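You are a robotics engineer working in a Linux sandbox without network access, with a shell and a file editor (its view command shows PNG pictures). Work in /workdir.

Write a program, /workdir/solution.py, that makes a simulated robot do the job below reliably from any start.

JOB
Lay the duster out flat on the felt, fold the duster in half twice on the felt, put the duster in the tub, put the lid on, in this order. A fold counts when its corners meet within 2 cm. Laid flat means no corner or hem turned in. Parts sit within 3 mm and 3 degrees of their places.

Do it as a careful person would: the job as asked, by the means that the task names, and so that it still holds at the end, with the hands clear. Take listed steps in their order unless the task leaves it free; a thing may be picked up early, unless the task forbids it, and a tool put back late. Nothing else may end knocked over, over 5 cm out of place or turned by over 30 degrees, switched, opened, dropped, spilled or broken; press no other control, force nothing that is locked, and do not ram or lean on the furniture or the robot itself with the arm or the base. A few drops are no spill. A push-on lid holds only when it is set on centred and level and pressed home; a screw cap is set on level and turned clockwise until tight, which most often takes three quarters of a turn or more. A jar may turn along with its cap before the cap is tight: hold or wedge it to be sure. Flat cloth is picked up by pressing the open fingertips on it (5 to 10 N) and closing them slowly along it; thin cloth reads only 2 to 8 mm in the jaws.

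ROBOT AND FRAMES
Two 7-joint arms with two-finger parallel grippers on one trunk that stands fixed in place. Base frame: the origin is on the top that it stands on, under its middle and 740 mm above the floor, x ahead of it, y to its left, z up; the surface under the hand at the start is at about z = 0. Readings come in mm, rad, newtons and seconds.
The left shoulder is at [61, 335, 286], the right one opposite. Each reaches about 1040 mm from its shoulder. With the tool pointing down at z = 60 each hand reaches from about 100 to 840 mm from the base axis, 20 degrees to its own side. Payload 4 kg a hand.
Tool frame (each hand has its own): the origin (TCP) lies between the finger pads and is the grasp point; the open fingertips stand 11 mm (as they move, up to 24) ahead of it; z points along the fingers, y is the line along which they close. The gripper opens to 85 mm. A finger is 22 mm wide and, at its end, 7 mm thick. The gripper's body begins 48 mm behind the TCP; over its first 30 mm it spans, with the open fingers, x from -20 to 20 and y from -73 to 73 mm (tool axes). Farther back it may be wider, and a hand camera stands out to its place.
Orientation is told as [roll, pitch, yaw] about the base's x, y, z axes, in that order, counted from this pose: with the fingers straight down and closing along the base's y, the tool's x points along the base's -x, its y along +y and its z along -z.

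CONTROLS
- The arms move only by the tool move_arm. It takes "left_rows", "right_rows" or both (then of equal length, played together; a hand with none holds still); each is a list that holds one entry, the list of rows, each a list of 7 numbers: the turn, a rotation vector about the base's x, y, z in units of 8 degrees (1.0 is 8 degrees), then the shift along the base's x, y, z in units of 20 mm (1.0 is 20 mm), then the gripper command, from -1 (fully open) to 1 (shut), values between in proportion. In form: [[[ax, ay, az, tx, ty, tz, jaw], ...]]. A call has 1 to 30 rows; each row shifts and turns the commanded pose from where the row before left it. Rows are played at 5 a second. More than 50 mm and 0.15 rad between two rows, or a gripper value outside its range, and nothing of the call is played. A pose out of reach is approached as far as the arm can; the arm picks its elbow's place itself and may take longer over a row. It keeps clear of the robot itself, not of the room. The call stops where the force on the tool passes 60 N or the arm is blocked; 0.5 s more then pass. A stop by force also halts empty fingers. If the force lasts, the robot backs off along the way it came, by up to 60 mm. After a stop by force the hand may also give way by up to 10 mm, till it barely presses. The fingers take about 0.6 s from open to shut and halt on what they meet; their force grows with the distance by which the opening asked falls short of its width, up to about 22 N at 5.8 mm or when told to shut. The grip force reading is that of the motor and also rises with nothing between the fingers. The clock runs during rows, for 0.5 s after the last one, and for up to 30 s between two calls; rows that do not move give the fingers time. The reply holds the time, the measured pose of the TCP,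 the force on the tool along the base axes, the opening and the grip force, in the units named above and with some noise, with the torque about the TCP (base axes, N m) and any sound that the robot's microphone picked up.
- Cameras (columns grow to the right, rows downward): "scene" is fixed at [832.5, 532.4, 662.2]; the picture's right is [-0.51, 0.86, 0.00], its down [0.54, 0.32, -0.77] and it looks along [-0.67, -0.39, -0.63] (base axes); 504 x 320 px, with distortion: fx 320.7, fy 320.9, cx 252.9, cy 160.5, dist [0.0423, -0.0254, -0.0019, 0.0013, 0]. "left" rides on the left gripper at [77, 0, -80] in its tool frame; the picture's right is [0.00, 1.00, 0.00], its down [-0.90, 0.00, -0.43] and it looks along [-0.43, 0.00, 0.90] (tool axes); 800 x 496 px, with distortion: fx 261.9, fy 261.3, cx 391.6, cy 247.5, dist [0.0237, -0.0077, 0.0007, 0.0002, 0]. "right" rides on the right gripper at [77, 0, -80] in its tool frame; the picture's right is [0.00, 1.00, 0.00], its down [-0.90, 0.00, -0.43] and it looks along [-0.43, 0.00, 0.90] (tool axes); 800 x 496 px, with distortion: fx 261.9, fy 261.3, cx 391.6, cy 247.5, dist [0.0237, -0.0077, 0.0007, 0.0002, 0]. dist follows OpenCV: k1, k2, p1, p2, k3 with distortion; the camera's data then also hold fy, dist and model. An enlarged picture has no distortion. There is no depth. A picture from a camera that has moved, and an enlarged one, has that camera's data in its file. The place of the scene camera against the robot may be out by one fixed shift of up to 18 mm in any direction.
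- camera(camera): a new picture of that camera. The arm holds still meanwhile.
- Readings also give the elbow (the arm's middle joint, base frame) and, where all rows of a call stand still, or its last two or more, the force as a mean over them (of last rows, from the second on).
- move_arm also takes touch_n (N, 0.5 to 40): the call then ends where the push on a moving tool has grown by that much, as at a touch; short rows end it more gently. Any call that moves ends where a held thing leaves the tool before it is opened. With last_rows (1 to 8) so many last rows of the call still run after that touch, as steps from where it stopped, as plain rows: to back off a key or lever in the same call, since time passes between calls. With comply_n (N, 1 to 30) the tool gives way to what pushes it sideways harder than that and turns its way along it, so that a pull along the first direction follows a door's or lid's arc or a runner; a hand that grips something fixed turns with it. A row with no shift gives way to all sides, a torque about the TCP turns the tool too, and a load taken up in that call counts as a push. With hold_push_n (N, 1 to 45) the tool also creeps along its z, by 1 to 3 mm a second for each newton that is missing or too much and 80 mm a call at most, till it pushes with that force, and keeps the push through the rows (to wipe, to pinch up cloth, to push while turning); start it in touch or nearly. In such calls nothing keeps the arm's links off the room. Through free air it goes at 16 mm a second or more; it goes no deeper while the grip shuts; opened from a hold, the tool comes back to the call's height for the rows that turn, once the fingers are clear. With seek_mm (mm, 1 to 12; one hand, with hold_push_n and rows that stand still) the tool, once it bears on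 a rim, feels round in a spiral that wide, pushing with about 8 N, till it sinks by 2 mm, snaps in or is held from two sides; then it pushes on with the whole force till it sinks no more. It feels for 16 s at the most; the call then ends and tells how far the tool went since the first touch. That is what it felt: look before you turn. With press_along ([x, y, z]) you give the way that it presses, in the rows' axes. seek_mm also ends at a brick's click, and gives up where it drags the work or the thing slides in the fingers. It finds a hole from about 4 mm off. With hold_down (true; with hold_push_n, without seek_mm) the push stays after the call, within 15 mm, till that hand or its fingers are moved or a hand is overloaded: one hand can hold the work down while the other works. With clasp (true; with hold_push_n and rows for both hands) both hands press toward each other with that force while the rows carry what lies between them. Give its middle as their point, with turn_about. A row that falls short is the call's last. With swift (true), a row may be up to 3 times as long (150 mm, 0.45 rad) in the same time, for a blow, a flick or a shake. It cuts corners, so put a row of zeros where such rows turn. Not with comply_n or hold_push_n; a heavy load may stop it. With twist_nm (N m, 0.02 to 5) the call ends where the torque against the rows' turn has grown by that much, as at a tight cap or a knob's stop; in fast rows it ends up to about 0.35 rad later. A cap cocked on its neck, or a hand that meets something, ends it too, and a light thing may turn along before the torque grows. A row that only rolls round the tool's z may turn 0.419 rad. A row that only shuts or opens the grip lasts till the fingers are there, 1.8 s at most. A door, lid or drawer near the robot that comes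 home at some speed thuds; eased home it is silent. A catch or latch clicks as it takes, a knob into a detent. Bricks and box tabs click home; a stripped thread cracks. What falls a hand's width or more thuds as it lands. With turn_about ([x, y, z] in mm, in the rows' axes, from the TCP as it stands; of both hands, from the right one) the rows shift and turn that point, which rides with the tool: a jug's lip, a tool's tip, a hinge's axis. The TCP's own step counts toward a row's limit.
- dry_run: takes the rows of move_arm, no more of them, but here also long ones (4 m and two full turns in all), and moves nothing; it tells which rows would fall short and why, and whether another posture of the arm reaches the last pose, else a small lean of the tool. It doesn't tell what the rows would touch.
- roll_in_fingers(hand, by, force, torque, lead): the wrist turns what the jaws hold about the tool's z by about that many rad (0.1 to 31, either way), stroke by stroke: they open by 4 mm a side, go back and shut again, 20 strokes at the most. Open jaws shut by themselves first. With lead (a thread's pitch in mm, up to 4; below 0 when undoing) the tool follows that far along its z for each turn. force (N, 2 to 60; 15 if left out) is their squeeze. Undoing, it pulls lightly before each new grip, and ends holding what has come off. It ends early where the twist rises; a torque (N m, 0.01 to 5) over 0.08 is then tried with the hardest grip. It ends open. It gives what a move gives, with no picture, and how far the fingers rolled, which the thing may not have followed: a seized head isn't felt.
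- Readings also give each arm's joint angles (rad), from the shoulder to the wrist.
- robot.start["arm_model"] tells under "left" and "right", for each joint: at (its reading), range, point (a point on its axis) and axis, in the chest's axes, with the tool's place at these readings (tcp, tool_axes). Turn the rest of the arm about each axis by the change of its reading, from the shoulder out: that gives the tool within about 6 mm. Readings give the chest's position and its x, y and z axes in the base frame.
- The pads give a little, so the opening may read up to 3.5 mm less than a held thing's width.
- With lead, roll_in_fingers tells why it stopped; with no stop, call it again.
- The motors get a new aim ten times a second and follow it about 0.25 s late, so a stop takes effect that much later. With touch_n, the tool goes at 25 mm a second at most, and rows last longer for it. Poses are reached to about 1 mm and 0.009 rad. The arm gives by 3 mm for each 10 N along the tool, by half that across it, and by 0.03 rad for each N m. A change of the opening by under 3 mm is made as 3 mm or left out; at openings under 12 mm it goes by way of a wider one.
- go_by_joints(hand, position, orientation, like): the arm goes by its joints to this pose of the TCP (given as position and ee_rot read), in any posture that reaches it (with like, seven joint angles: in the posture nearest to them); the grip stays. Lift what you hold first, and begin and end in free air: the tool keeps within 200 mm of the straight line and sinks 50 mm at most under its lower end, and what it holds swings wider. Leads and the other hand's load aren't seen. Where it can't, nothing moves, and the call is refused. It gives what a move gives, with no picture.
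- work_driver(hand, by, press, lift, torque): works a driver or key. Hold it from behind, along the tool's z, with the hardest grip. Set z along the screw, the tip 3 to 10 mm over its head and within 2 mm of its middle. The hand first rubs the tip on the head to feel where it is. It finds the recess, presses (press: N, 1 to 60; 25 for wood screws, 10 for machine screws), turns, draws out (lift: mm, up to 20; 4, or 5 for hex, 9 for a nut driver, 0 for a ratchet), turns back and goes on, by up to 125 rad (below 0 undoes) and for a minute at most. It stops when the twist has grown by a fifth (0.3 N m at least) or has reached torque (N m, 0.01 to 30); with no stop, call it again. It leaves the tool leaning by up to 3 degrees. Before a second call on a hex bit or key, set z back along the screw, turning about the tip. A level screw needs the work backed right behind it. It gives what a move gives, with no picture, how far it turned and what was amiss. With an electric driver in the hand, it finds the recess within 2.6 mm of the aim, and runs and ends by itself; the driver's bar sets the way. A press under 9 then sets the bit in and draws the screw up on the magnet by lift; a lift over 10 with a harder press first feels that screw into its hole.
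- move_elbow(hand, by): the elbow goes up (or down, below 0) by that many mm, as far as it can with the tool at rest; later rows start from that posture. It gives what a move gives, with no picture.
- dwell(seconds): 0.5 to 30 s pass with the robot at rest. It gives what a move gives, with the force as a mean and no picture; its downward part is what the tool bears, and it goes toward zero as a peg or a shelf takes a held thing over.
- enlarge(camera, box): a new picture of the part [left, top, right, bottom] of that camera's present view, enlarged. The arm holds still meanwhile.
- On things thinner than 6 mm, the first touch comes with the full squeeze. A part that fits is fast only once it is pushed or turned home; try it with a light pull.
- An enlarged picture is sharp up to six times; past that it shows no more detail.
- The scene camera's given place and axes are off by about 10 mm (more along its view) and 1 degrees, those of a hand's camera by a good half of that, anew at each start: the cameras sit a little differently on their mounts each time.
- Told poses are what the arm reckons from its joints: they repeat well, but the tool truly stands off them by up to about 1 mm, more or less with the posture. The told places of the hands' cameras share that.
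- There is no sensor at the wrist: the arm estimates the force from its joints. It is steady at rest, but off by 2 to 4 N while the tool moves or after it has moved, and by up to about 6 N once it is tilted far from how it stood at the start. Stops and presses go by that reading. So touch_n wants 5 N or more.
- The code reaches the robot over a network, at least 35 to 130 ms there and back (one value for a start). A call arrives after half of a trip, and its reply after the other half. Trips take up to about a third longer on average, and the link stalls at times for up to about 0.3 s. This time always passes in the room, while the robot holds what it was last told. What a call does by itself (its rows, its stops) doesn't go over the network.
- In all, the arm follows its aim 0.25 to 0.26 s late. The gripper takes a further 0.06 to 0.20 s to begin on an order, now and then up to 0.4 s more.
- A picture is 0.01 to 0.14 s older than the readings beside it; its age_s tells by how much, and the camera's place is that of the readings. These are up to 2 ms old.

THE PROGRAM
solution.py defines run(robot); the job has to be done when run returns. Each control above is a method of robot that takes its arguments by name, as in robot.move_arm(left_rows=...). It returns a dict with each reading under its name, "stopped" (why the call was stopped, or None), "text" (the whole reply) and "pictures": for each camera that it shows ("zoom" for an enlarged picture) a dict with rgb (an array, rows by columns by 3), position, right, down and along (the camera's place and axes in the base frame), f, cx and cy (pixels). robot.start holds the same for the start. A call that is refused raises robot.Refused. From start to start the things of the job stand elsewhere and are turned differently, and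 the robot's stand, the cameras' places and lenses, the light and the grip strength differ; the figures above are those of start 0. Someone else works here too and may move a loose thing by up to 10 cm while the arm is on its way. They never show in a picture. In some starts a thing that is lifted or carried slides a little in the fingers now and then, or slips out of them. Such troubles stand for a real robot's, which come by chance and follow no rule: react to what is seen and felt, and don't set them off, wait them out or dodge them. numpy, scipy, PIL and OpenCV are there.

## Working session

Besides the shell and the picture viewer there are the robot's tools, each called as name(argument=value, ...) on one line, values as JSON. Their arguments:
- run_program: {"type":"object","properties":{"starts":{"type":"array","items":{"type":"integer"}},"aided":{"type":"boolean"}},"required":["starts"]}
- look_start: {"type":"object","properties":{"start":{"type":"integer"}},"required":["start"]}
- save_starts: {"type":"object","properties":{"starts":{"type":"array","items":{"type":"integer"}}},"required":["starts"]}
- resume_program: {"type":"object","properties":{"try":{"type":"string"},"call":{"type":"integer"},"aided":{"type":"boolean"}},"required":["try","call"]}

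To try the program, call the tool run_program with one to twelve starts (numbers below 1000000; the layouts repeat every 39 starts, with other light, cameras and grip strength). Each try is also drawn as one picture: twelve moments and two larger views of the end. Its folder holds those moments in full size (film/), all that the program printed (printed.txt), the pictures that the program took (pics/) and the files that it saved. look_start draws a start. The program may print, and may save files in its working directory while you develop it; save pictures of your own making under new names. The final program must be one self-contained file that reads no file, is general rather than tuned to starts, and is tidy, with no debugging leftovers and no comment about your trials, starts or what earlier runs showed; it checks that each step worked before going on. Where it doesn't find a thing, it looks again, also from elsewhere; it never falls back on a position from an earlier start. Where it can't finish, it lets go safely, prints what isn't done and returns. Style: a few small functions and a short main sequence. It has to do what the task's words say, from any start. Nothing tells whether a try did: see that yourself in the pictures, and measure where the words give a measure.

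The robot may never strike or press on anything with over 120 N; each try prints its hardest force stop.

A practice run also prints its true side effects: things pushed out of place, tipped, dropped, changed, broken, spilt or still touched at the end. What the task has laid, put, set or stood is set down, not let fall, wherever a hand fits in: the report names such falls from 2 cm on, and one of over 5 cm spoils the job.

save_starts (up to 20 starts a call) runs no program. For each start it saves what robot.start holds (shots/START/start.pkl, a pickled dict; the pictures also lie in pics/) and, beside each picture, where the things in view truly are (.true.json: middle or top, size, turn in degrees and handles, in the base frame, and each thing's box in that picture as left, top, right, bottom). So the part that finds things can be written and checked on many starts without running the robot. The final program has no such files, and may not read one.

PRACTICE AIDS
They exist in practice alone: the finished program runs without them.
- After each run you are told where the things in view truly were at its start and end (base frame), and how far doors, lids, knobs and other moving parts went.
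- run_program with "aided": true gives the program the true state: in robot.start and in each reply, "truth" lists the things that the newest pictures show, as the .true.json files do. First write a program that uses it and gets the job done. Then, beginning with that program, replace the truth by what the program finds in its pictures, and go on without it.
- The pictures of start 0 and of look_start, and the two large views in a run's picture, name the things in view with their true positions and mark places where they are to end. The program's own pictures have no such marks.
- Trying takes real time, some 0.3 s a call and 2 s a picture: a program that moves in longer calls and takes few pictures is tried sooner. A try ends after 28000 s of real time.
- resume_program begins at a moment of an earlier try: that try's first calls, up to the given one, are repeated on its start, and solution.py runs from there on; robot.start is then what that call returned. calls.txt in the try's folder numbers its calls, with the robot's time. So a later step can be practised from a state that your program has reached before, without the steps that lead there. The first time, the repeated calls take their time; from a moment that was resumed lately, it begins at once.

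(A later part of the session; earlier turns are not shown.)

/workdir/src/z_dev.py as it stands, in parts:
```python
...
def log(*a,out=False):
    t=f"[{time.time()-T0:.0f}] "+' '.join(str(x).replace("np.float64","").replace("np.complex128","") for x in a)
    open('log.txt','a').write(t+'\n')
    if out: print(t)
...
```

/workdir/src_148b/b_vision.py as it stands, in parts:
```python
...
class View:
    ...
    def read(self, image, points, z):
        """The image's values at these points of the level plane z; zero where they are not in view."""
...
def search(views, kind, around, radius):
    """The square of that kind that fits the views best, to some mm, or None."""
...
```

View /workdir/view/m.png

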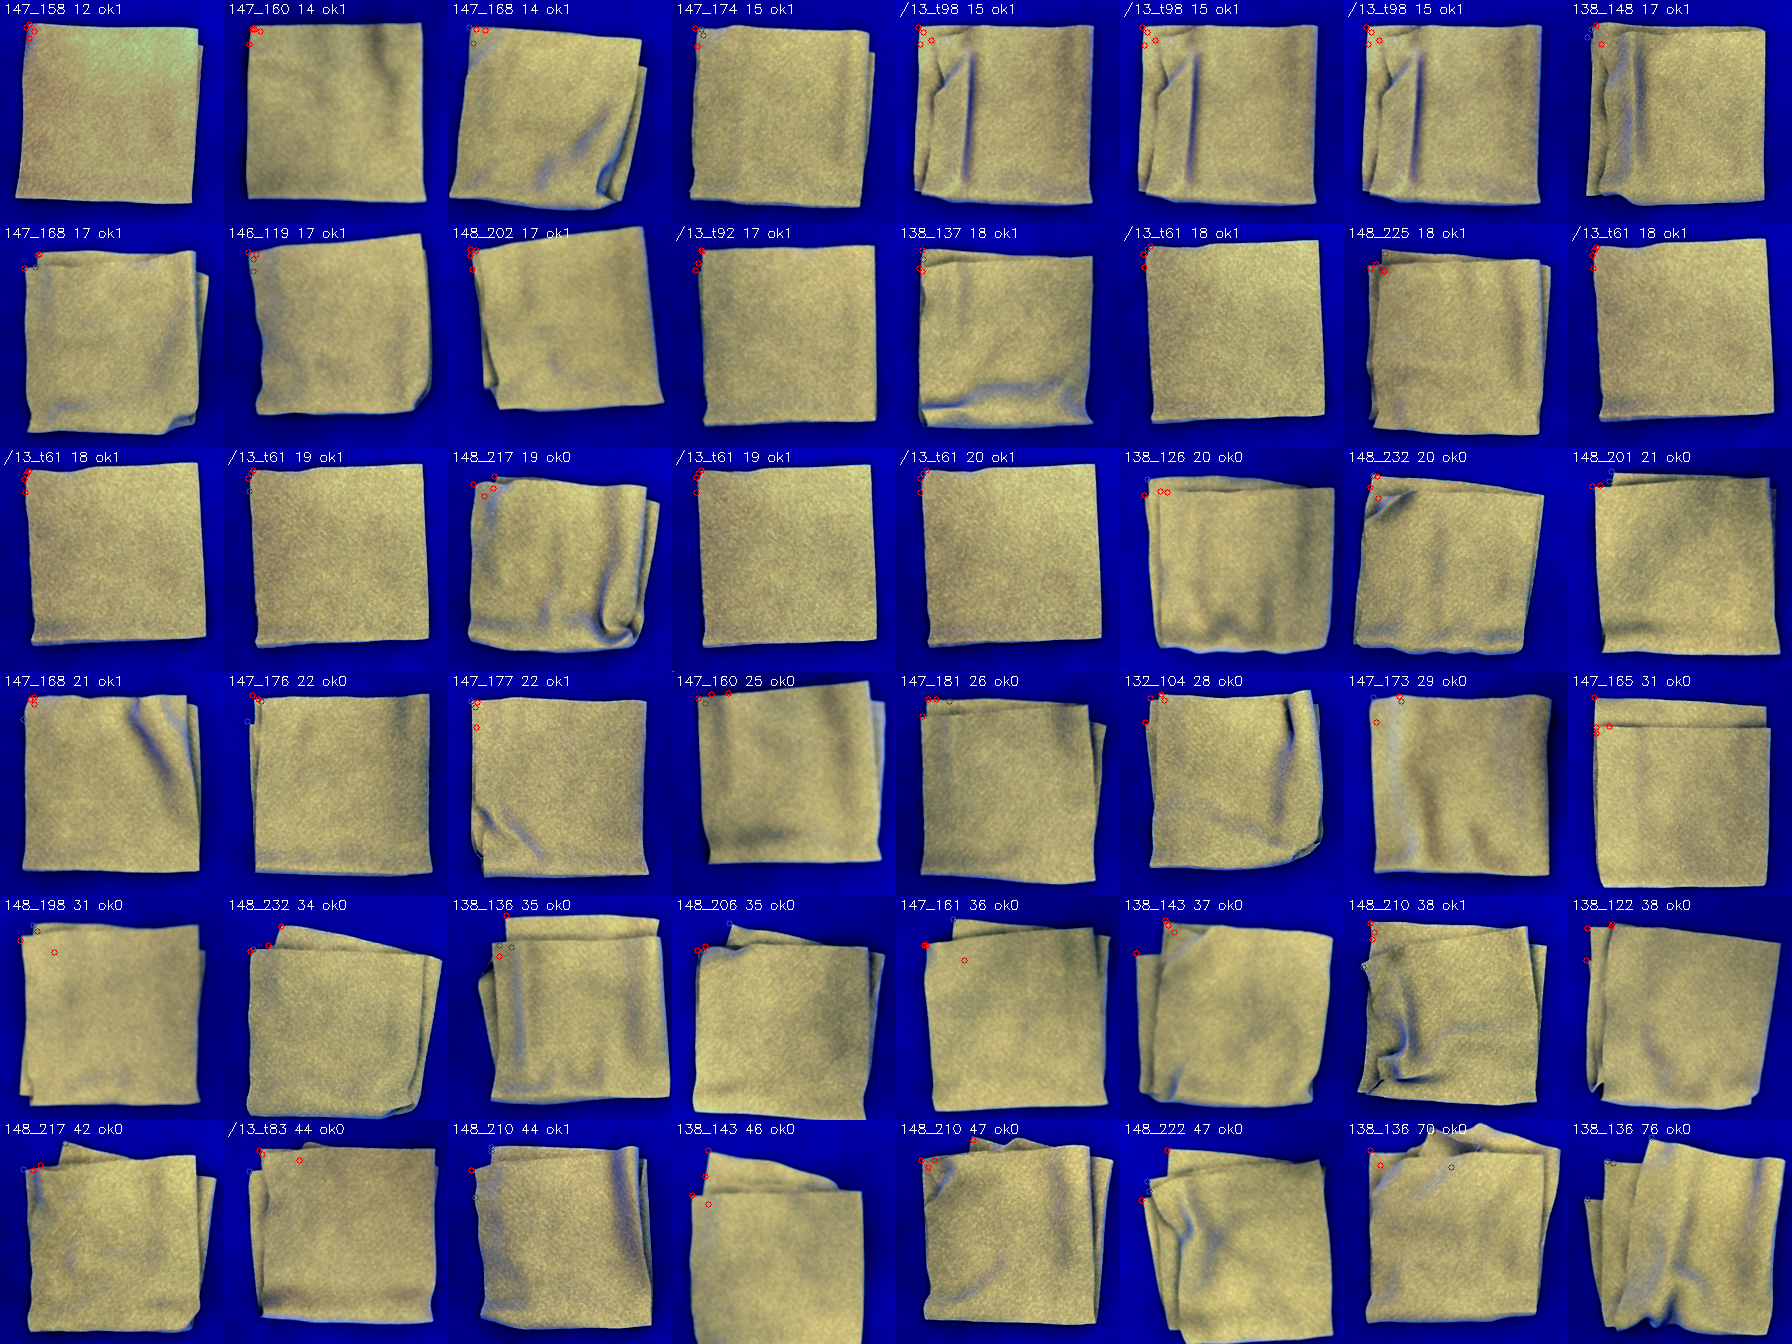

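```bash
cd /workdir; cat > dev/old.py <<'E'
import glob,re
for d in sorted(glob.glob('/workdir/runs/1[234][0-9]_*')):
    n=int(d.split('/')[-1][:3])
    if n>146: continue
    try: L=open(d+'/log.txt').read().split('\n')
    except Exception: continue
    pin=None; st=False
    for l in L:
        if 'folded? 297 1' in l: st=True; pin=None
        if st and 'pinched' in l: pin=l[:150]
        if st and 'crease' in l: pin=(pin or '')+' | '+l[:70]
        if 'folded? 148' in l and st:
            m=re.search(r'area (\S+).*?\[(.*?)\]',l); print(d[-14:],pin,'=>',m and (m[1],m[2])); st=False
E
python dev/old.py | cut -c1-260 | tail -60
```

```text
ns/121_start61 [48] pinched [(338, 424, 2), (401, 171, 1), (401, 174, 5), (346, 423, 4)] [261, 5, 255, 8, 258, 258] [2.4, 3.2] => None
s/132_start104 [408]   pinched n 145 [('l', 8.6, (4.0), 7.9), ('r', 3.2, (2.9), 9.3)] | [410]   crease n 146 [('r', 3.2, (0.0)), ('l', 8.6, (0.22))] [(-82, -1 => None
ns/132_start80 [1202]   pinched n 480 [('l', 4.6, (3.7), 7.2), ('r', 3.0, (3.0), 7.7)] | [1203]   crease n 481 [('r', 3.0, (0.0)), ('l', 4.6, (0.22))] [(-73, - => None
ns/132_start83 [710]   pinched n 209 [('l', 4.8, (2.3), 6.9), ('r', 3.2, (4.0), 8.8)] | [711]   crease n 210 [('l', 4.8, (0.0)), ('r', 3.2, (0.22))] [(-71, -1 => None
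ns/132_start92 [481]   pinched n 168 [('l', 5.5, (3.9), 8.5), ('r', 3.3, (2.0), 9.2)] | [483]   crease n 169 [('r', 3.3, (0.0)), ('l', 5.5, (0.22))] [(-69, -1 => None
ns/132_start98 [662]   pinched n 247 [('l', 3.7, (2.1), 8.3), ('r', 2.3, (3.6), 9.1)] | [663]   crease n 248 [('l', 3.7, (0.0)), ('r', 2.3, (0.22))] [(-70, -1 => None
s/138_start119 [341]   pinched n 94 [('l', 6.5, (2.9), 9.6), ('r', 9.6, (2.3), 7.9)] | [347]   crease ok n96 w50 s3 [('r', 3.6, (0.0)), ('l', 2.9, (0.22))] [ => None
s/138_start119 [1839]   pinched n 521 [('l', 1.9, (1.1), 8.6), ('r', 4.3, (5.0), 7.1)] | [1846]   crease ok n523 w44 s0 [('l', 1.9, (0.0)), ('r', 3.6, (0.34))] => None
s/138_start122 [852]   pinched n 300 [('l', 7.3, (2.1), 8.4), ('r', 4.4, (3.5), 8.8)] | [858]   crease ok n302 w50 s3 [('l', 2.0, (0.0)), ('r', 2.4, (0.22))]  => None
s/138_start126 [1278]   pinched n 470 [('l', 3.5, (1.9), 8.3), ('r', 4.0, (3.6), 8.2)] | [1287]   crease ok n472 w44 s6 [('l', 3.5, (0.0)), ('r', 1.5, (0.22))] => None
s/138_start129 [458]   pinched n 142 [('l', 10.5, (2.0), 8.6), ('r', 2.8, (3.6), 9.1)] | [463]   crease ok n144 w50 s6 [('l', 10.5, (0.0)), ('r', 2.8, (0.22))] => None
s/138_start129 [2454]   pinched n 639 [('l', 2.8, (2.4), 6.7), ('r', 2.5, (3.7), 9.3)] | [2460]   crease ok n641 w50 s3 [('l', 2.8, (0.0)), ('r', 2.5, (0.22))] => None
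s/138_start136 [387]   pinched n 118 [('l', 2.3, (3.2), 6.9), ('r', 1.7, (1.4), 8.6)] | [390]   crease ok n120 w38 s3 [('r', 1.7, (0.0)), ('l', 2.3, (0.22))]  => None
s/138_start136 [925]   pinched n 275 [('l', 3.5, (3.3), 6.6), ('r', 3.2, (1.7), 6.9)] | [931]   crease ok n277 w44 s9 [('r', 3.2, (0.0)), ('l', 3.5, (0.22))]  => None
s/138_start136 [1934]   pinched n 564 [('l', 3.2, (3.2), 8.6), ('r', 8.4, (1.7), 8.5)] | [1938]   crease ok n566 w50 s6 [('r', 8.4, (0.0)), ('l', 3.2, (0.22))] => None
s/138_start137 [971]   pinched n 297 [('l', 4.0, (2.1), 7.8), ('r', 2.8, (4.9), 9.1)] | [977]   crease ok n299 w44 s6 [('l', 2.8, (0.0)), ('r', 2.4, (0.34))]  => None
s/138_start143 [328]   pinched n 119 [('l', 4.0, (3.4), 8.8), ('r', 3.6, (1.1), 8.4)] | [336]   crease ok n121 w44 s6 [('r', 1.6, (0.0)), ('l', 3.6, (0.22))]  => None
s/138_start143 [1115]   pinched n 360 [('l', 4.4, (3.7), 8.7), ('r', 3.6, (1.3), 7.8)] | [1119]   crease ok n362 w44 s0 [('r', 3.6, (0.0)), ('l', 2.0, (0.22))] => None
s/138_start143 [1797]   pinched n 531 [('l', 3.2, (3.1), 7.8), ('r', 2.0, (1.1), 7.8)] | [1802]   crease ok n533 w44 s3 [('r', 2.0, (0.0)), ('l', 2.4, (0.22))] => None
s/138_start145 [1274]   pinched n 383 [('l', 2.6, (1.6), 8.6), ('r', 2.6, (3.7), 9.4)] | [1279]   crease ok n385 w38 s3 [('l', 2.6, (0.0)), ('r', 2.6, (0.22))] => None
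s/138_start148 [572]   pinched n 181 [('l', 2.4, (2.0), 7.4), ('r', 2.8, (3.7), 8.5)] | [576]   crease ok n183 w44 s6 [('l', 2.4, (0.0)), ('r', 2.8, (0.34))]  => None
s/138_start148 [1846]   pinched n 547 [('l', 11.6, (3.7), 8.7), ('r', 2.4, (0.8), 8.1)] | [1850]   crease ok n549 w50 s3 [('r', 2.4, (0.0)), ('l', 12.0, (0.22)) => None
s/146_start119 [286]   pinched n 79 [('l', 6.0, (2.9), 8.6), ('r', 4.8, (2.0), 6.6)] | [294]   crease ok n81 w46 s2 [('r', 2.9, (0.0)), ('l', 1.9, (0.22))] [ => ('0.986', '5, 7, 17, 15, 7, 10')
```

```bash
cd /workdir; grep -h -A6 "crease ok" runs/138*/log.txt | grep "crease ok\|folded? 14\|packet\|HITCH" | cut -c1-250; grep -h "crease.*n[0-9]" runs/148*/log.txt | grep MISS | cut -c1-230 | head -60
```

```text
[347]   crease ok n96 w50 s3 [('r', 3.6, (0.0)), ('l', 2.9, (0.22))] [(143, -13), (152, -12), (-143, -9), (-143, -15)] -> [(137, -21), (151, -20), (-102, -3), (-95, -12)]
[399]   folded? 148 0 n104 len 154 wid 171 way 105 [30, 7, 27, 16, 23, 33] [(60, -60), (67, -59), (89, -64), (91, -48)]
[399]   packet 0 s3 SPREAD 33 [(-10, 14), (6, 12), (2, -17), (1, -10)]
[1846]   crease ok n523 w44 s0 [('l', 1.9, (0.0)), ('r', 3.6, (0.34))] [(143, -10), (147, -2), (-143, -7), (-143, -21)] -> [(143, -13), (148, -4), (-109, -9), (-106, -28)]
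[1902]   folded? 148 0 n531 len 172 wid 181 way 105 [66, 17, 78, 29, 67, 82] [(-89, -61), (-85, -45), (-22, -63), (-16, -85)]
[1902]   packet 0 s0 SPREAD 80 [(-19, 32), (-1, -31), (22, -37), (-2, 36)]
[858]   crease ok n302 w50 s3 [('l', 2.0, (0.0)), ('r', 2.4, (0.22))] [(138, -9), (153, -11), (-136, -12), (-140, -8)] -> [(139, -5), (154, -8), (-105, 8), (-101, 6)]
[892]   folded? 148 0 n310 len 153 wid 163 way 74 [39, 28, 23, 2, 23, 40] [(-78, -45), (-76, -73), (-56, -75), (-55, -76)]
[892]   packet 0 s3 SPREAD 38 [(-22, 11), (6, 10), (9, -11), (7, -10)]
[1287]   crease ok n472 w44 s6 [('l', 3.5, (0.0)), ('r', 1.5, (0.22))] [(147, -12), (153, -10), (-138, -11), (-135, -16)] -> [(149, -3), (153, -5), (-99, -6), (-96, -13)]
[1345]   folded? 148 0 n481 len 149 wid 162 way -75 [14, 15, 5, 20, 16, 20] [(62, -60), (67, -60), (78, -71), (81, -57)]
[1345]   packet 0 s6 SPREAD 20 [(-5, 9), (9, 6), (-2, -10), (-2, -5)]
[463]   crease ok n144 w50 s6 [('l', 10.5, (0.0)), ('r', 2.8, (0.22))] [(153, -4), (149, 9), (-134, 3), (-140, -4)] -> [(155, -4), (155, 16), (-99, 17), (-98, -6)]
[505]   folded? 148 0 n152 len 171 wid 182 way 104 [67, 37, 71, 4, 74, 63] [(-77, -64), (-74, -65), (-17, -85), (-3, -56)]
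[505]   packet 0 s6 SPREAD 74 [(-3, 31), (-11, -39), (18, -26), (-4, 34)]
[2460]   crease ok n641 w50 s3 [('l', 2.8, (0.0)), ('r', 2.5, (0.22))] [(153, 7), (144, -9), (-142, -5), (-136, 4)] -> [(154, 13), (148, 0), (-105, 5), (-89, 6)]
[2517]   folded? 148 0 n649 len 156 wid 171 way 104 [24, 20, 21, 19, 34, 25] [(-84, -49), (-78, -67), (-60, -51), (-58, -70)]
[2517]   packet 0 s3 SPREAD 34 [(-10, 14), (8, 8), (11, -12), (-8, -10)]
[890]   crease ok n341 w44 s3 [('l', 3.2, (0.0)), ('r', 3.2, (0.22))] [(139, 22), (147, -7), (-142, -10), (-145, -9)] -> [(139, 17), (145, -10), (-110, -8), (-111, -7)]
[907] HITCH 343 the left hand did not get there: None
[1831]   crease ok n602 w44 s0 [('l', 3.6, (0.0)), ('r', 2.4, (0.22))] [(137, 17), (141, -2), (-144, -13), (-146, 2)] -> [(136, 34), (145, 13), (-113, -7), (-110, 4)]
[1861] HITCH 604 the left hand did not get there: None
[390]   crease ok n120 w38 s3 [('r', 1.7, (0.0)), ('l', 2.3, (0.22))] [(127, 6), (141, -9), (-137, 0), (-161, 45)] -> [(129, -7), (147, -6), (-109, -5), (-135, 42)]
[421]   folded? 148 0 n128 len 158 wid 171 way 105 [43, 76, 38, 11, 37, 39] [(29, -85), (61, -64), (66, -66), (83, -33)]
[421]   packet 0 s3 SPREAD 76 [(-29, 24), (2, 1), (4, 6), (24, -31)]
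[931]   crease ok n277 w44 s9 [('r', 3.2, (0.0)), ('l', 3.5, (0.22))] [(151, 13), (152, -2), (-134, -6), (-136, -14)] -> [(149, 1), (158, 0), (-97, -3), (-97, -12)]
[966]   folded? 148 0 n285 len 160 wid 160 way 105 [38, 10, 15, 28, 31, 15] [(55, -53), (60, -80), (65, -45), (66, -55)]
[966]   packet 0 s9 SPREAD 35 [(-13, 4), (22, -2), (-5, -6), (-4, 4)]
[1938]   crease ok n566 w50 s6 [('r', 8.4, (0.0)), ('l', 3.2, (0.22))] [(150, 0), (153, -6), (-142, -2), (-129, -3)] -> [(154, 12), (155, 7), (-102, 4), (-91, 4)]
[1983]   folded? 148 0 n574 len 167 wid 170 way 105 [70, 38, 55, 15, 59, 61] [(5, -50), (20, -81), (65, -52), (74, -65)]
[1983]   packet 0 s6 SPREAD 70 [(3, 33), (-12, -36), (19, -21), (-10, 24)]
[977]   crease ok n299 w44 s6 [('l', 2.8, (0.0)), ('r', 2.4, (0.34))] [(151, -16), (149, -11), (-143, -10), (-135, -12)] -> [(152, -11), (149, -10), (-110, -7), (-97, -10)]
[1006]   folded? 148 1 n307 len 153 wid 151 way 105 [12, 10, 10, 15, 21, 11] [(-72, -60), (-70, -75), (-70, -58), (-69, -68)]
[1006]   packet 1 s6 SPREAD 18 [(-8, -1), (3, -1), (10, 0), (-5, 2)]
[336]   crease ok n121 w44 s6 [('r', 1.6, (0.0)), ('l', 3.6, (0.22))] [(145, -8), (153, -11), (-137, -11), (-142, -7)] -> [(152, -6), (162, -7), (-99, -9), (-98, -7)]
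[373]   folded? 148 0 n129 len 182 wid 158 way 135 [23, 19, 16, 46, 41, 24] [(54, -96), (54, -50), (56, -73), (68, -58)]
[373]   packet 0 s6 SPREAD 46 [(-19, -4), (27, -4), (4, -2), (-11, 10)]
[1119]   crease ok n362 w44 s0 [('r', 3.6, (0.0)), ('l', 2.0, (0.22))] [(137, -23), (145, -11), (-145, -7), (-143, 3)] -> [(140, -15), (149, 3), (-111, 5), (-102, 14)]
[1151]   folded? 148 0 n370 len 155 wid 167 way 105 [18, 39, 36, 5, 37, 15] [(48, -69), (54, -74), (56, -79), (81, -51)]
[1151]   packet 0 s0 SPREAD 37 [(-17, 21), (6, -6), (11, -4), (0, -12)]
[1802]   crease ok n533 w44 s3 [('r', 2.0, (0.0)), ('l', 2.4, (0.22))] [(145, -5), (148, -13), (-136, -12), (-146, -1)] -> [(148, 1), (152, -6), (-128, 13), (-112, 0)]
[1846]   folded? 148 0 n541 len 179 wid 167 way 135 [36, 71, 11, 71, 75, 73] [(-5, -60), (3, -94), (66, -58), (69, -69)]
[1846]   packet 0 s3 SPREAD 75 [(-12, 33), (-11, -38), (24, -30), (-1, 36)]
[1279]   crease ok n385 w38 s3 [('l', 2.6, (0.0)), ('r', 2.6, (0.22))] [(146, -17), (145, -9), (-142, -3), (-139, -15)] -> [(151, -14), (151, 4), (-128, 18), (-101, -7)]
[1339]   folded? 148 0 n393 len 181 wid 178 way -75 [90, 23, 77, 38, 73, 92] [(-5, -73), (9, -92), (72, -67), (83, -47)]
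[1339]   packet 0 s3 SPREAD 92 [(-3, 32), (3, -45), (22, -31), (-22, 43)]
[576]   crease ok n183 w44 s6 [('l', 2.4, (0.0)), ('r', 2.8, (0.34))] [(150, -11), (151, -8), (-140, -9), (-122, -3)] -> [(148, -12), (150, -9), (-130, 22), (-109, 16)]
[619]   folded? 148 0 n191 len 190 wid 195 way 106 [88, 26, 80, 69, 112, 56] [(-86, -52), (-60, -57), (-7, -41), (11, -108)]
[619]   packet 0 s6 SPREAD 112 [(-13, 50), (-23, -29), (43, -46), (-7, 25)]
[1850]   crease ok n549 w50 s3 [('r', 2.4, (0.0)), ('l', 12.0, (0.22))] [(149, -6), (145, -8), (-139, -13), (-139, -6)] -> [(154, -6), (150, -8), (-105, -6), (-91, -5)]
[1894]   folded? 148 1 n557 len 153 wid 153 way 106 [5, 10, 16, 17, 15, 16] [(64, -58), (68, -75), (72, -72), (76, -64)]
[1894]   packet 1 s3 SPREAD 17 [(-3, 6), (4, 2), (8, -2), (-9, -6)]
[2825]   crease MISS n703 w46 s0 [('l', 2.3, (0.0)), ('r', 3.0, (0.22))] [(143, -14), (148, -7), (-133, -21), (-139, 8)] -> [(150, -13), (158, -2), (-98, -18), (-102, 6)]
[2905]   crease MISS n736 w49 s1 [('l', 7.2, (0.0)), ('r', 3.0, (0.22))] [(132, -15), (159, 5), (-132, -22), (-141, -6)] -> [(132, -11), (158, 11), (-93, -18), (-105, -2)]
[1237]   crease MISS n259 w46 s0 [('r', 11.1, (0.0)), ('l', 2.7, (0.22))] [(152, -2), (155, -8), (-138, -9), (-138, -17)] -> [(158, 5), (160, 0), (-101, -2), (-101, -7)]
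[1351]   crease MISS n289 w49 s1 [('r', 11.1, (0.0)), ('l', 4.0, (0.22))] [(152, 2), (155, 1), (-139, -10), (-141, -13)] -> [(157, 8), (160, 6), (-99, -2), (-100, -4)]
[1127]   crease MISS n283 w46 s0 [('l', 10.1, (0.0)), ('r', 2.2, (0.22))] [(151, -7), (148, 2), (-142, -13), (-134, -23)] -> [(153, -6), (150, 8), (-106, -9), (-97, -20)]
[1261]   crease MISS n318 w49 s1 [('l', 2.5, (0.0)), ('r', 2.5, (0.22))] [(157, -4), (153, 9), (-142, -3), (-135, -18)] -> [(154, -8), (150, 8), (-105, 9), (-91, -11)]
[1387]   crease MISS n350 w52 s2 [('l', 10.1, (0.0)), ('r', 2.5, (0.22))] [(155, 1), (151, 17), (-146, 7), (-140, -13)] -> [(158, 3), (152, 19), (-103, 14), (-97, -6)]
[1508]   crease MISS n381 w52 s3 [('l', 10.4, (0.0)), ('r', 2.9, (0.22))] [(157, -2), (154, 17), (-143, 9), (-137, -14)] -> [(157, 0), (153, 20), (-99, 18), (-94, -7)]
[1626]   crease MISS n413 w52 s4 [('l', 10.1, (0.0)), ('r', 4.0, (0.22))] [(154, 0), (153, 21), (-144, 12), (-141, -11)] -> [(154, 1), (154, 23), (-102, 21), (-98, -6)]
[1729]   crease MISS n444 w52 s5 [('l', 10.1, (0.0)), ('r', 3.2, (0.22))] [(154, -1), (153, 23), (-143, 15), (-141, -12)] -> [(154, 1), (156, 27), (-100, 20), (-97, -8)]
[2900]   crease MISS n821 w46 s0 [('l', 2.5, (0.0)), ('r', 3.2, (0.22))] [(149, 3), (147, -4), (-141, -17), (-127, 14)] -> [(150, -4), (147, -8), (-111, -10), (-85, 3)]
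[587]   crease MISS n151 w46 s0 [('l', 2.3, (0.0)), ('r', 3.6, (0.22))] [(151, -8), (151, -7), (-137, -13), (-132, 1)] -> [(151, -4), (155, -3), (-106, -6), (-98, 3)]
[686]   crease MISS n182 w49 s1 [('l', 2.3, (0.0)), ('r', 2.3, (0.22))] [(147, -4), (154, -1), (-139, -14), (-139, -2)] -> [(149, 1), (156, 2), (-94, -15), (-93, -7)]
[2575]   crease MISS n713 w49 s1 [('l', 8.2, (0.0)), ('r', 2.3, (0.22))] [(147, -2), (146, -3), (-132, -14), (-120, -9)] -> [(149, 4), (147, 2), (-93, -12), (-76, -7)]
[2645]   crease MISS n741 w52 s2 [('l', 11.2, (0.0)), ('r', 5.6, (0.22))] [(154, 0), (150, -3), (-143, -8), (-129, 3)] -> [(153, 6), (150, 3), (-98, -6), (-85, 3)]
[2718]   crease MISS n771 w52 s3 [('l', 11.6, (0.0)), ('r', 3.3, (0.22))] [(154, 1), (149, -2), (-143, -7), (-131, 1)] -> [(154, 13), (148, 10), (-103, 2), (-89, 7)]
[2783]   crease MISS n800 w52 s4 [('l', 11.6, (0.0)), ('r', 3.3, (0.22))] [(154, 0), (148, -1), (-145, -6), (-132, 0)] -> [(151, 9), (146, 6), (-103, 1), (-88, 3)]
[2850]   crease MISS n829 w52 s5 [('l', 11.6, (0.0)), ('r', 5.0, (0.22))] [(155, 1), (149, 0), (-144, -6), (-130, -2)] -> [(153, 9), (148, 6), (-102, -3), (-87, 0)]
[669]   crease MISS n168 w46 s0 [('r', 10.5, (0.0)), ('l', 3.1, (0.22))] [(153, -3), (153, 2), (-135, -13), (-124, -10)] -> [(157, -1), (159, 5), (-97, -13), (-86, -9)]
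[1486]   crease MISS n366 w46 s0 [('r', 2.4, (0.0)), ('l', 2.8, (0.22))] [(154, 5), (152, -10), (-132, -18), (-131, -28)] -> [(161, 12), (161, -1), (-106, -4), (-91, -19)]
[946]   crease MISS n236 w46 s0 [('r', 1.9, (0.0)), ('l', 2.4, (0.22))] [(149, -4), (152, -3), (-134, -15), (-135, -2)] -> [(151, 11), (152, 6), (-105, 5), (-93, -10)]
[1059]   crease MISS n266 w49 s1 [('r', 8.4, (0.0)), ('l', 2.4, (0.22))] [(154, 5), (148, 1), (-142, -4), (-137, -11)] -> [(153, 11), (147, 5), (-105, 3), (-96, -11)]
[1176]   crease MISS n297 w52 s2 [('r', 8.8, (0.0)), ('l', 2.9, (0.22))] [(150, 4), (148, 3), (-139, 0), (-133, -8)] -> [(152, 10), (149, 8), (-104, 5), (-90, -15)]
[2889]   crease MISS n844 w46 s0 [('r', 2.4, (0.0)), ('l', 7.9, (0.22))] [(147, -8), (151, -5), (-133, -19), (-136, -7)] -> [(146, -10), (153, -7), (-102, 0), (-93, -7)]
[2968]   crease MISS n876 w49 s1 [('r', 10.0, (0.0)), ('l', 3.6, (0.22))] [(150, 3), (152, 7), (-139, -12), (-135, -12)] -> [(152, 7), (154, 6), (-97, -6), (-95, -6)]
[757]   crease MISS n197 w46 s0 [('l', 9.6, (0.0)), ('r', 3.6, (0.22))] [(149, -1), (153, 0), (-135, -20), (-139, -12)] -> [(151, 1), (152, 0), (-106, -10), (-101, -9)]
[878]   crease MISS n230 w49 s1 [('l', 10.9, (0.0)), ('r', 2.6, (0.22))] [(155, 0), (153, 0), (-142, -11), (-143, -9)] -> [(157, 5), (154, 3), (-103, -7), (-100, -4)]
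[1000]   crease MISS n262 w52 s2 [('l', 10.9, (0.0)), ('r', 4.3, (0.22))] [(152, 3), (151, -2), (-143, -13), (-141, -11)] -> [(151, 6), (151, 1), (-102, -4), (-97, -5)]
[1119]   crease MISS n294 w52 s3 [('l', 11.2, (0.0)), ('r', 2.6, (0.22))] [(151, 4), (150, -3), (-142, -13), (-140, -13)] -> [(154, 8), (152, 2), (-105, 0), (-95, -6)]
[1248]   crease MISS n326 w52 s4 [('l', 10.9, (0.0)), ('r', 2.6, (0.22))] [(154, 3), (147, -4), (-142, -11), (-137, -14)] -> [(155, 9), (150, 0), (-106, 2), (-95, -5)]
[1370]   crease MISS n359 w52 s5 [('l', 10.9, (0.0)), ('r', 4.0, (0.22))] [(157, 7), (149, -3), (-146, -9), (-139, -13)] -> [(157, 8), (148, -2), (-108, 2), (-97, -5)]
[2003]   crease MISS n541 w46 s0 [('l', 2.0, (0.0)), ('r', 2.3, (0.22))] [(150, -13), (154, -6), (-136, -16), (-131, -21)] -> [(139, -21), (155, -10), (-117, 7), (-104, 3)]
[1446]   crease MISS n342 w46 s0 [('r', 2.4, (0.0)), ('l', 3.2, (0.22))] [(150, -6), (152, -5), (-137, -9), (-126, -5)] -> [(152, -5), (153, -5), (-94, -14), (-85, -9)]
[2229]   crease MISS n542 w46 s0 [('l', 10.8, (0.0)), ('r', 2.0, (0.34))] [(155, -4), (155, -4), (-134, -12), (-134, -14)] -> [(155, -4), (157, -4), (-99, 4), (-100, 2)]
[2321]   crease MISS n574 w49 s1 [('l', 10.4, (0.0)), ('r', 9.6, (0.34))] [(150, -1), (156, 2), (-138, -12), (-141, -11)] -> [(148, -5), (155, -3), (-98, -11), (-99, -11)]
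[2401]   crease MISS n604 w52 s2 [('l', 11.2, (0.0)), ('r', 2.8, (0.34))] [(151, 1), (157, 2), (-139, -11), (-142, -10)] -> [(152, 5), (157, 5), (-96, -6), (-97, -6)]
[2471]   crease MISS n633 w52 s3 [('l', 11.2, (0.0)), ('r', 3.6, (0.34))] [(153, 1), (157, 2), (-138, -10), (-142, -9)] -> [(152, 2), (157, 3), (-96, -7), (-98, -7)]
[2553]   crease MISS n662 w52 s4 [('l', 11.2, (0.0)), ('r', 2.8, (0.34))] [(153, 1), (159, 2), (-137, -10), (-140, -9)] -> [(151, 0), (155, 0), (-97, -6), (-97, -7)]
[2635]   crease MISS n694 w52 s5 [('l', 11.2, (0.0)), ('r', 2.8, (0.34))] [(155, 2), (159, 2), (-138, -9), (-141, -8)] -> [(151, 2), (155, 0), (-96, -7), (-96, -7)]
[2710]   crease MISS n725 w52 s6 [('l', 11.2, (0.0)), ('r', 2.8, (0.34))] [(154, 5), (157, 3), (-138, -9), (-140, -7)] -> [(151, 2), (154, 2), (-96, -6), (-96, -6)]
[2782]   crease MISS n755 w52 s7 [('l', 10.8, (0.0)), ('r', 3.6, (0.34))] [(154, 4), (156, 3), (-139, -8), (-141, -6)] -> [(149, 3), (153, 0), (-96, -7), (-97, -6)]
[1028]   crease MISS n226 w46 s0 [('l', 1.5, (0.0)), ('r', 2.1, (0.22))] [(149, 18), (153, -3), (-136, -8), (-133, -18)] -> [(154, 24), (158, 2), (-113, 5), (-95, -15)]
[710]   crease MISS n165 w46 s0 [('r', 8.8, (0.0)), ('l', 2.0, (0.22))] [(149, 3), (155, 1), (-134, -17), (-137, -18)] -> [(153, 1), (158, -1), (-98, -6), (-98, -8)]
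[825]   crease MISS n195 w49 s1 [('r', 9.6, (0.0)), ('l', 2.8, (0.22))] [(149, 5), (153, 9), (-137, -18), (-141, -15)] -> [(152, 5), (155, 7), (-97, -10), (-100, -8)]
[947]   crease MISS n226 w52 s2 [('r', 9.2, (0.0)), ('l', 3.2, (0.22))] [(149, 4), (155, 8), (-137, -17), (-143, -13)] -> [(152, 15), (158, 17), (-95, -9), (-97, -7)]
[2156]   crease MISS n542 w46 s0 [('r', 2.4, (0.0)), ('l', 2.4, (0.22))] [(155, 21), (153, 8), (-138, -13), (-120, -5)] -> [(164, 23), (155, 9), (-104, 2), (-86, 10)]
```

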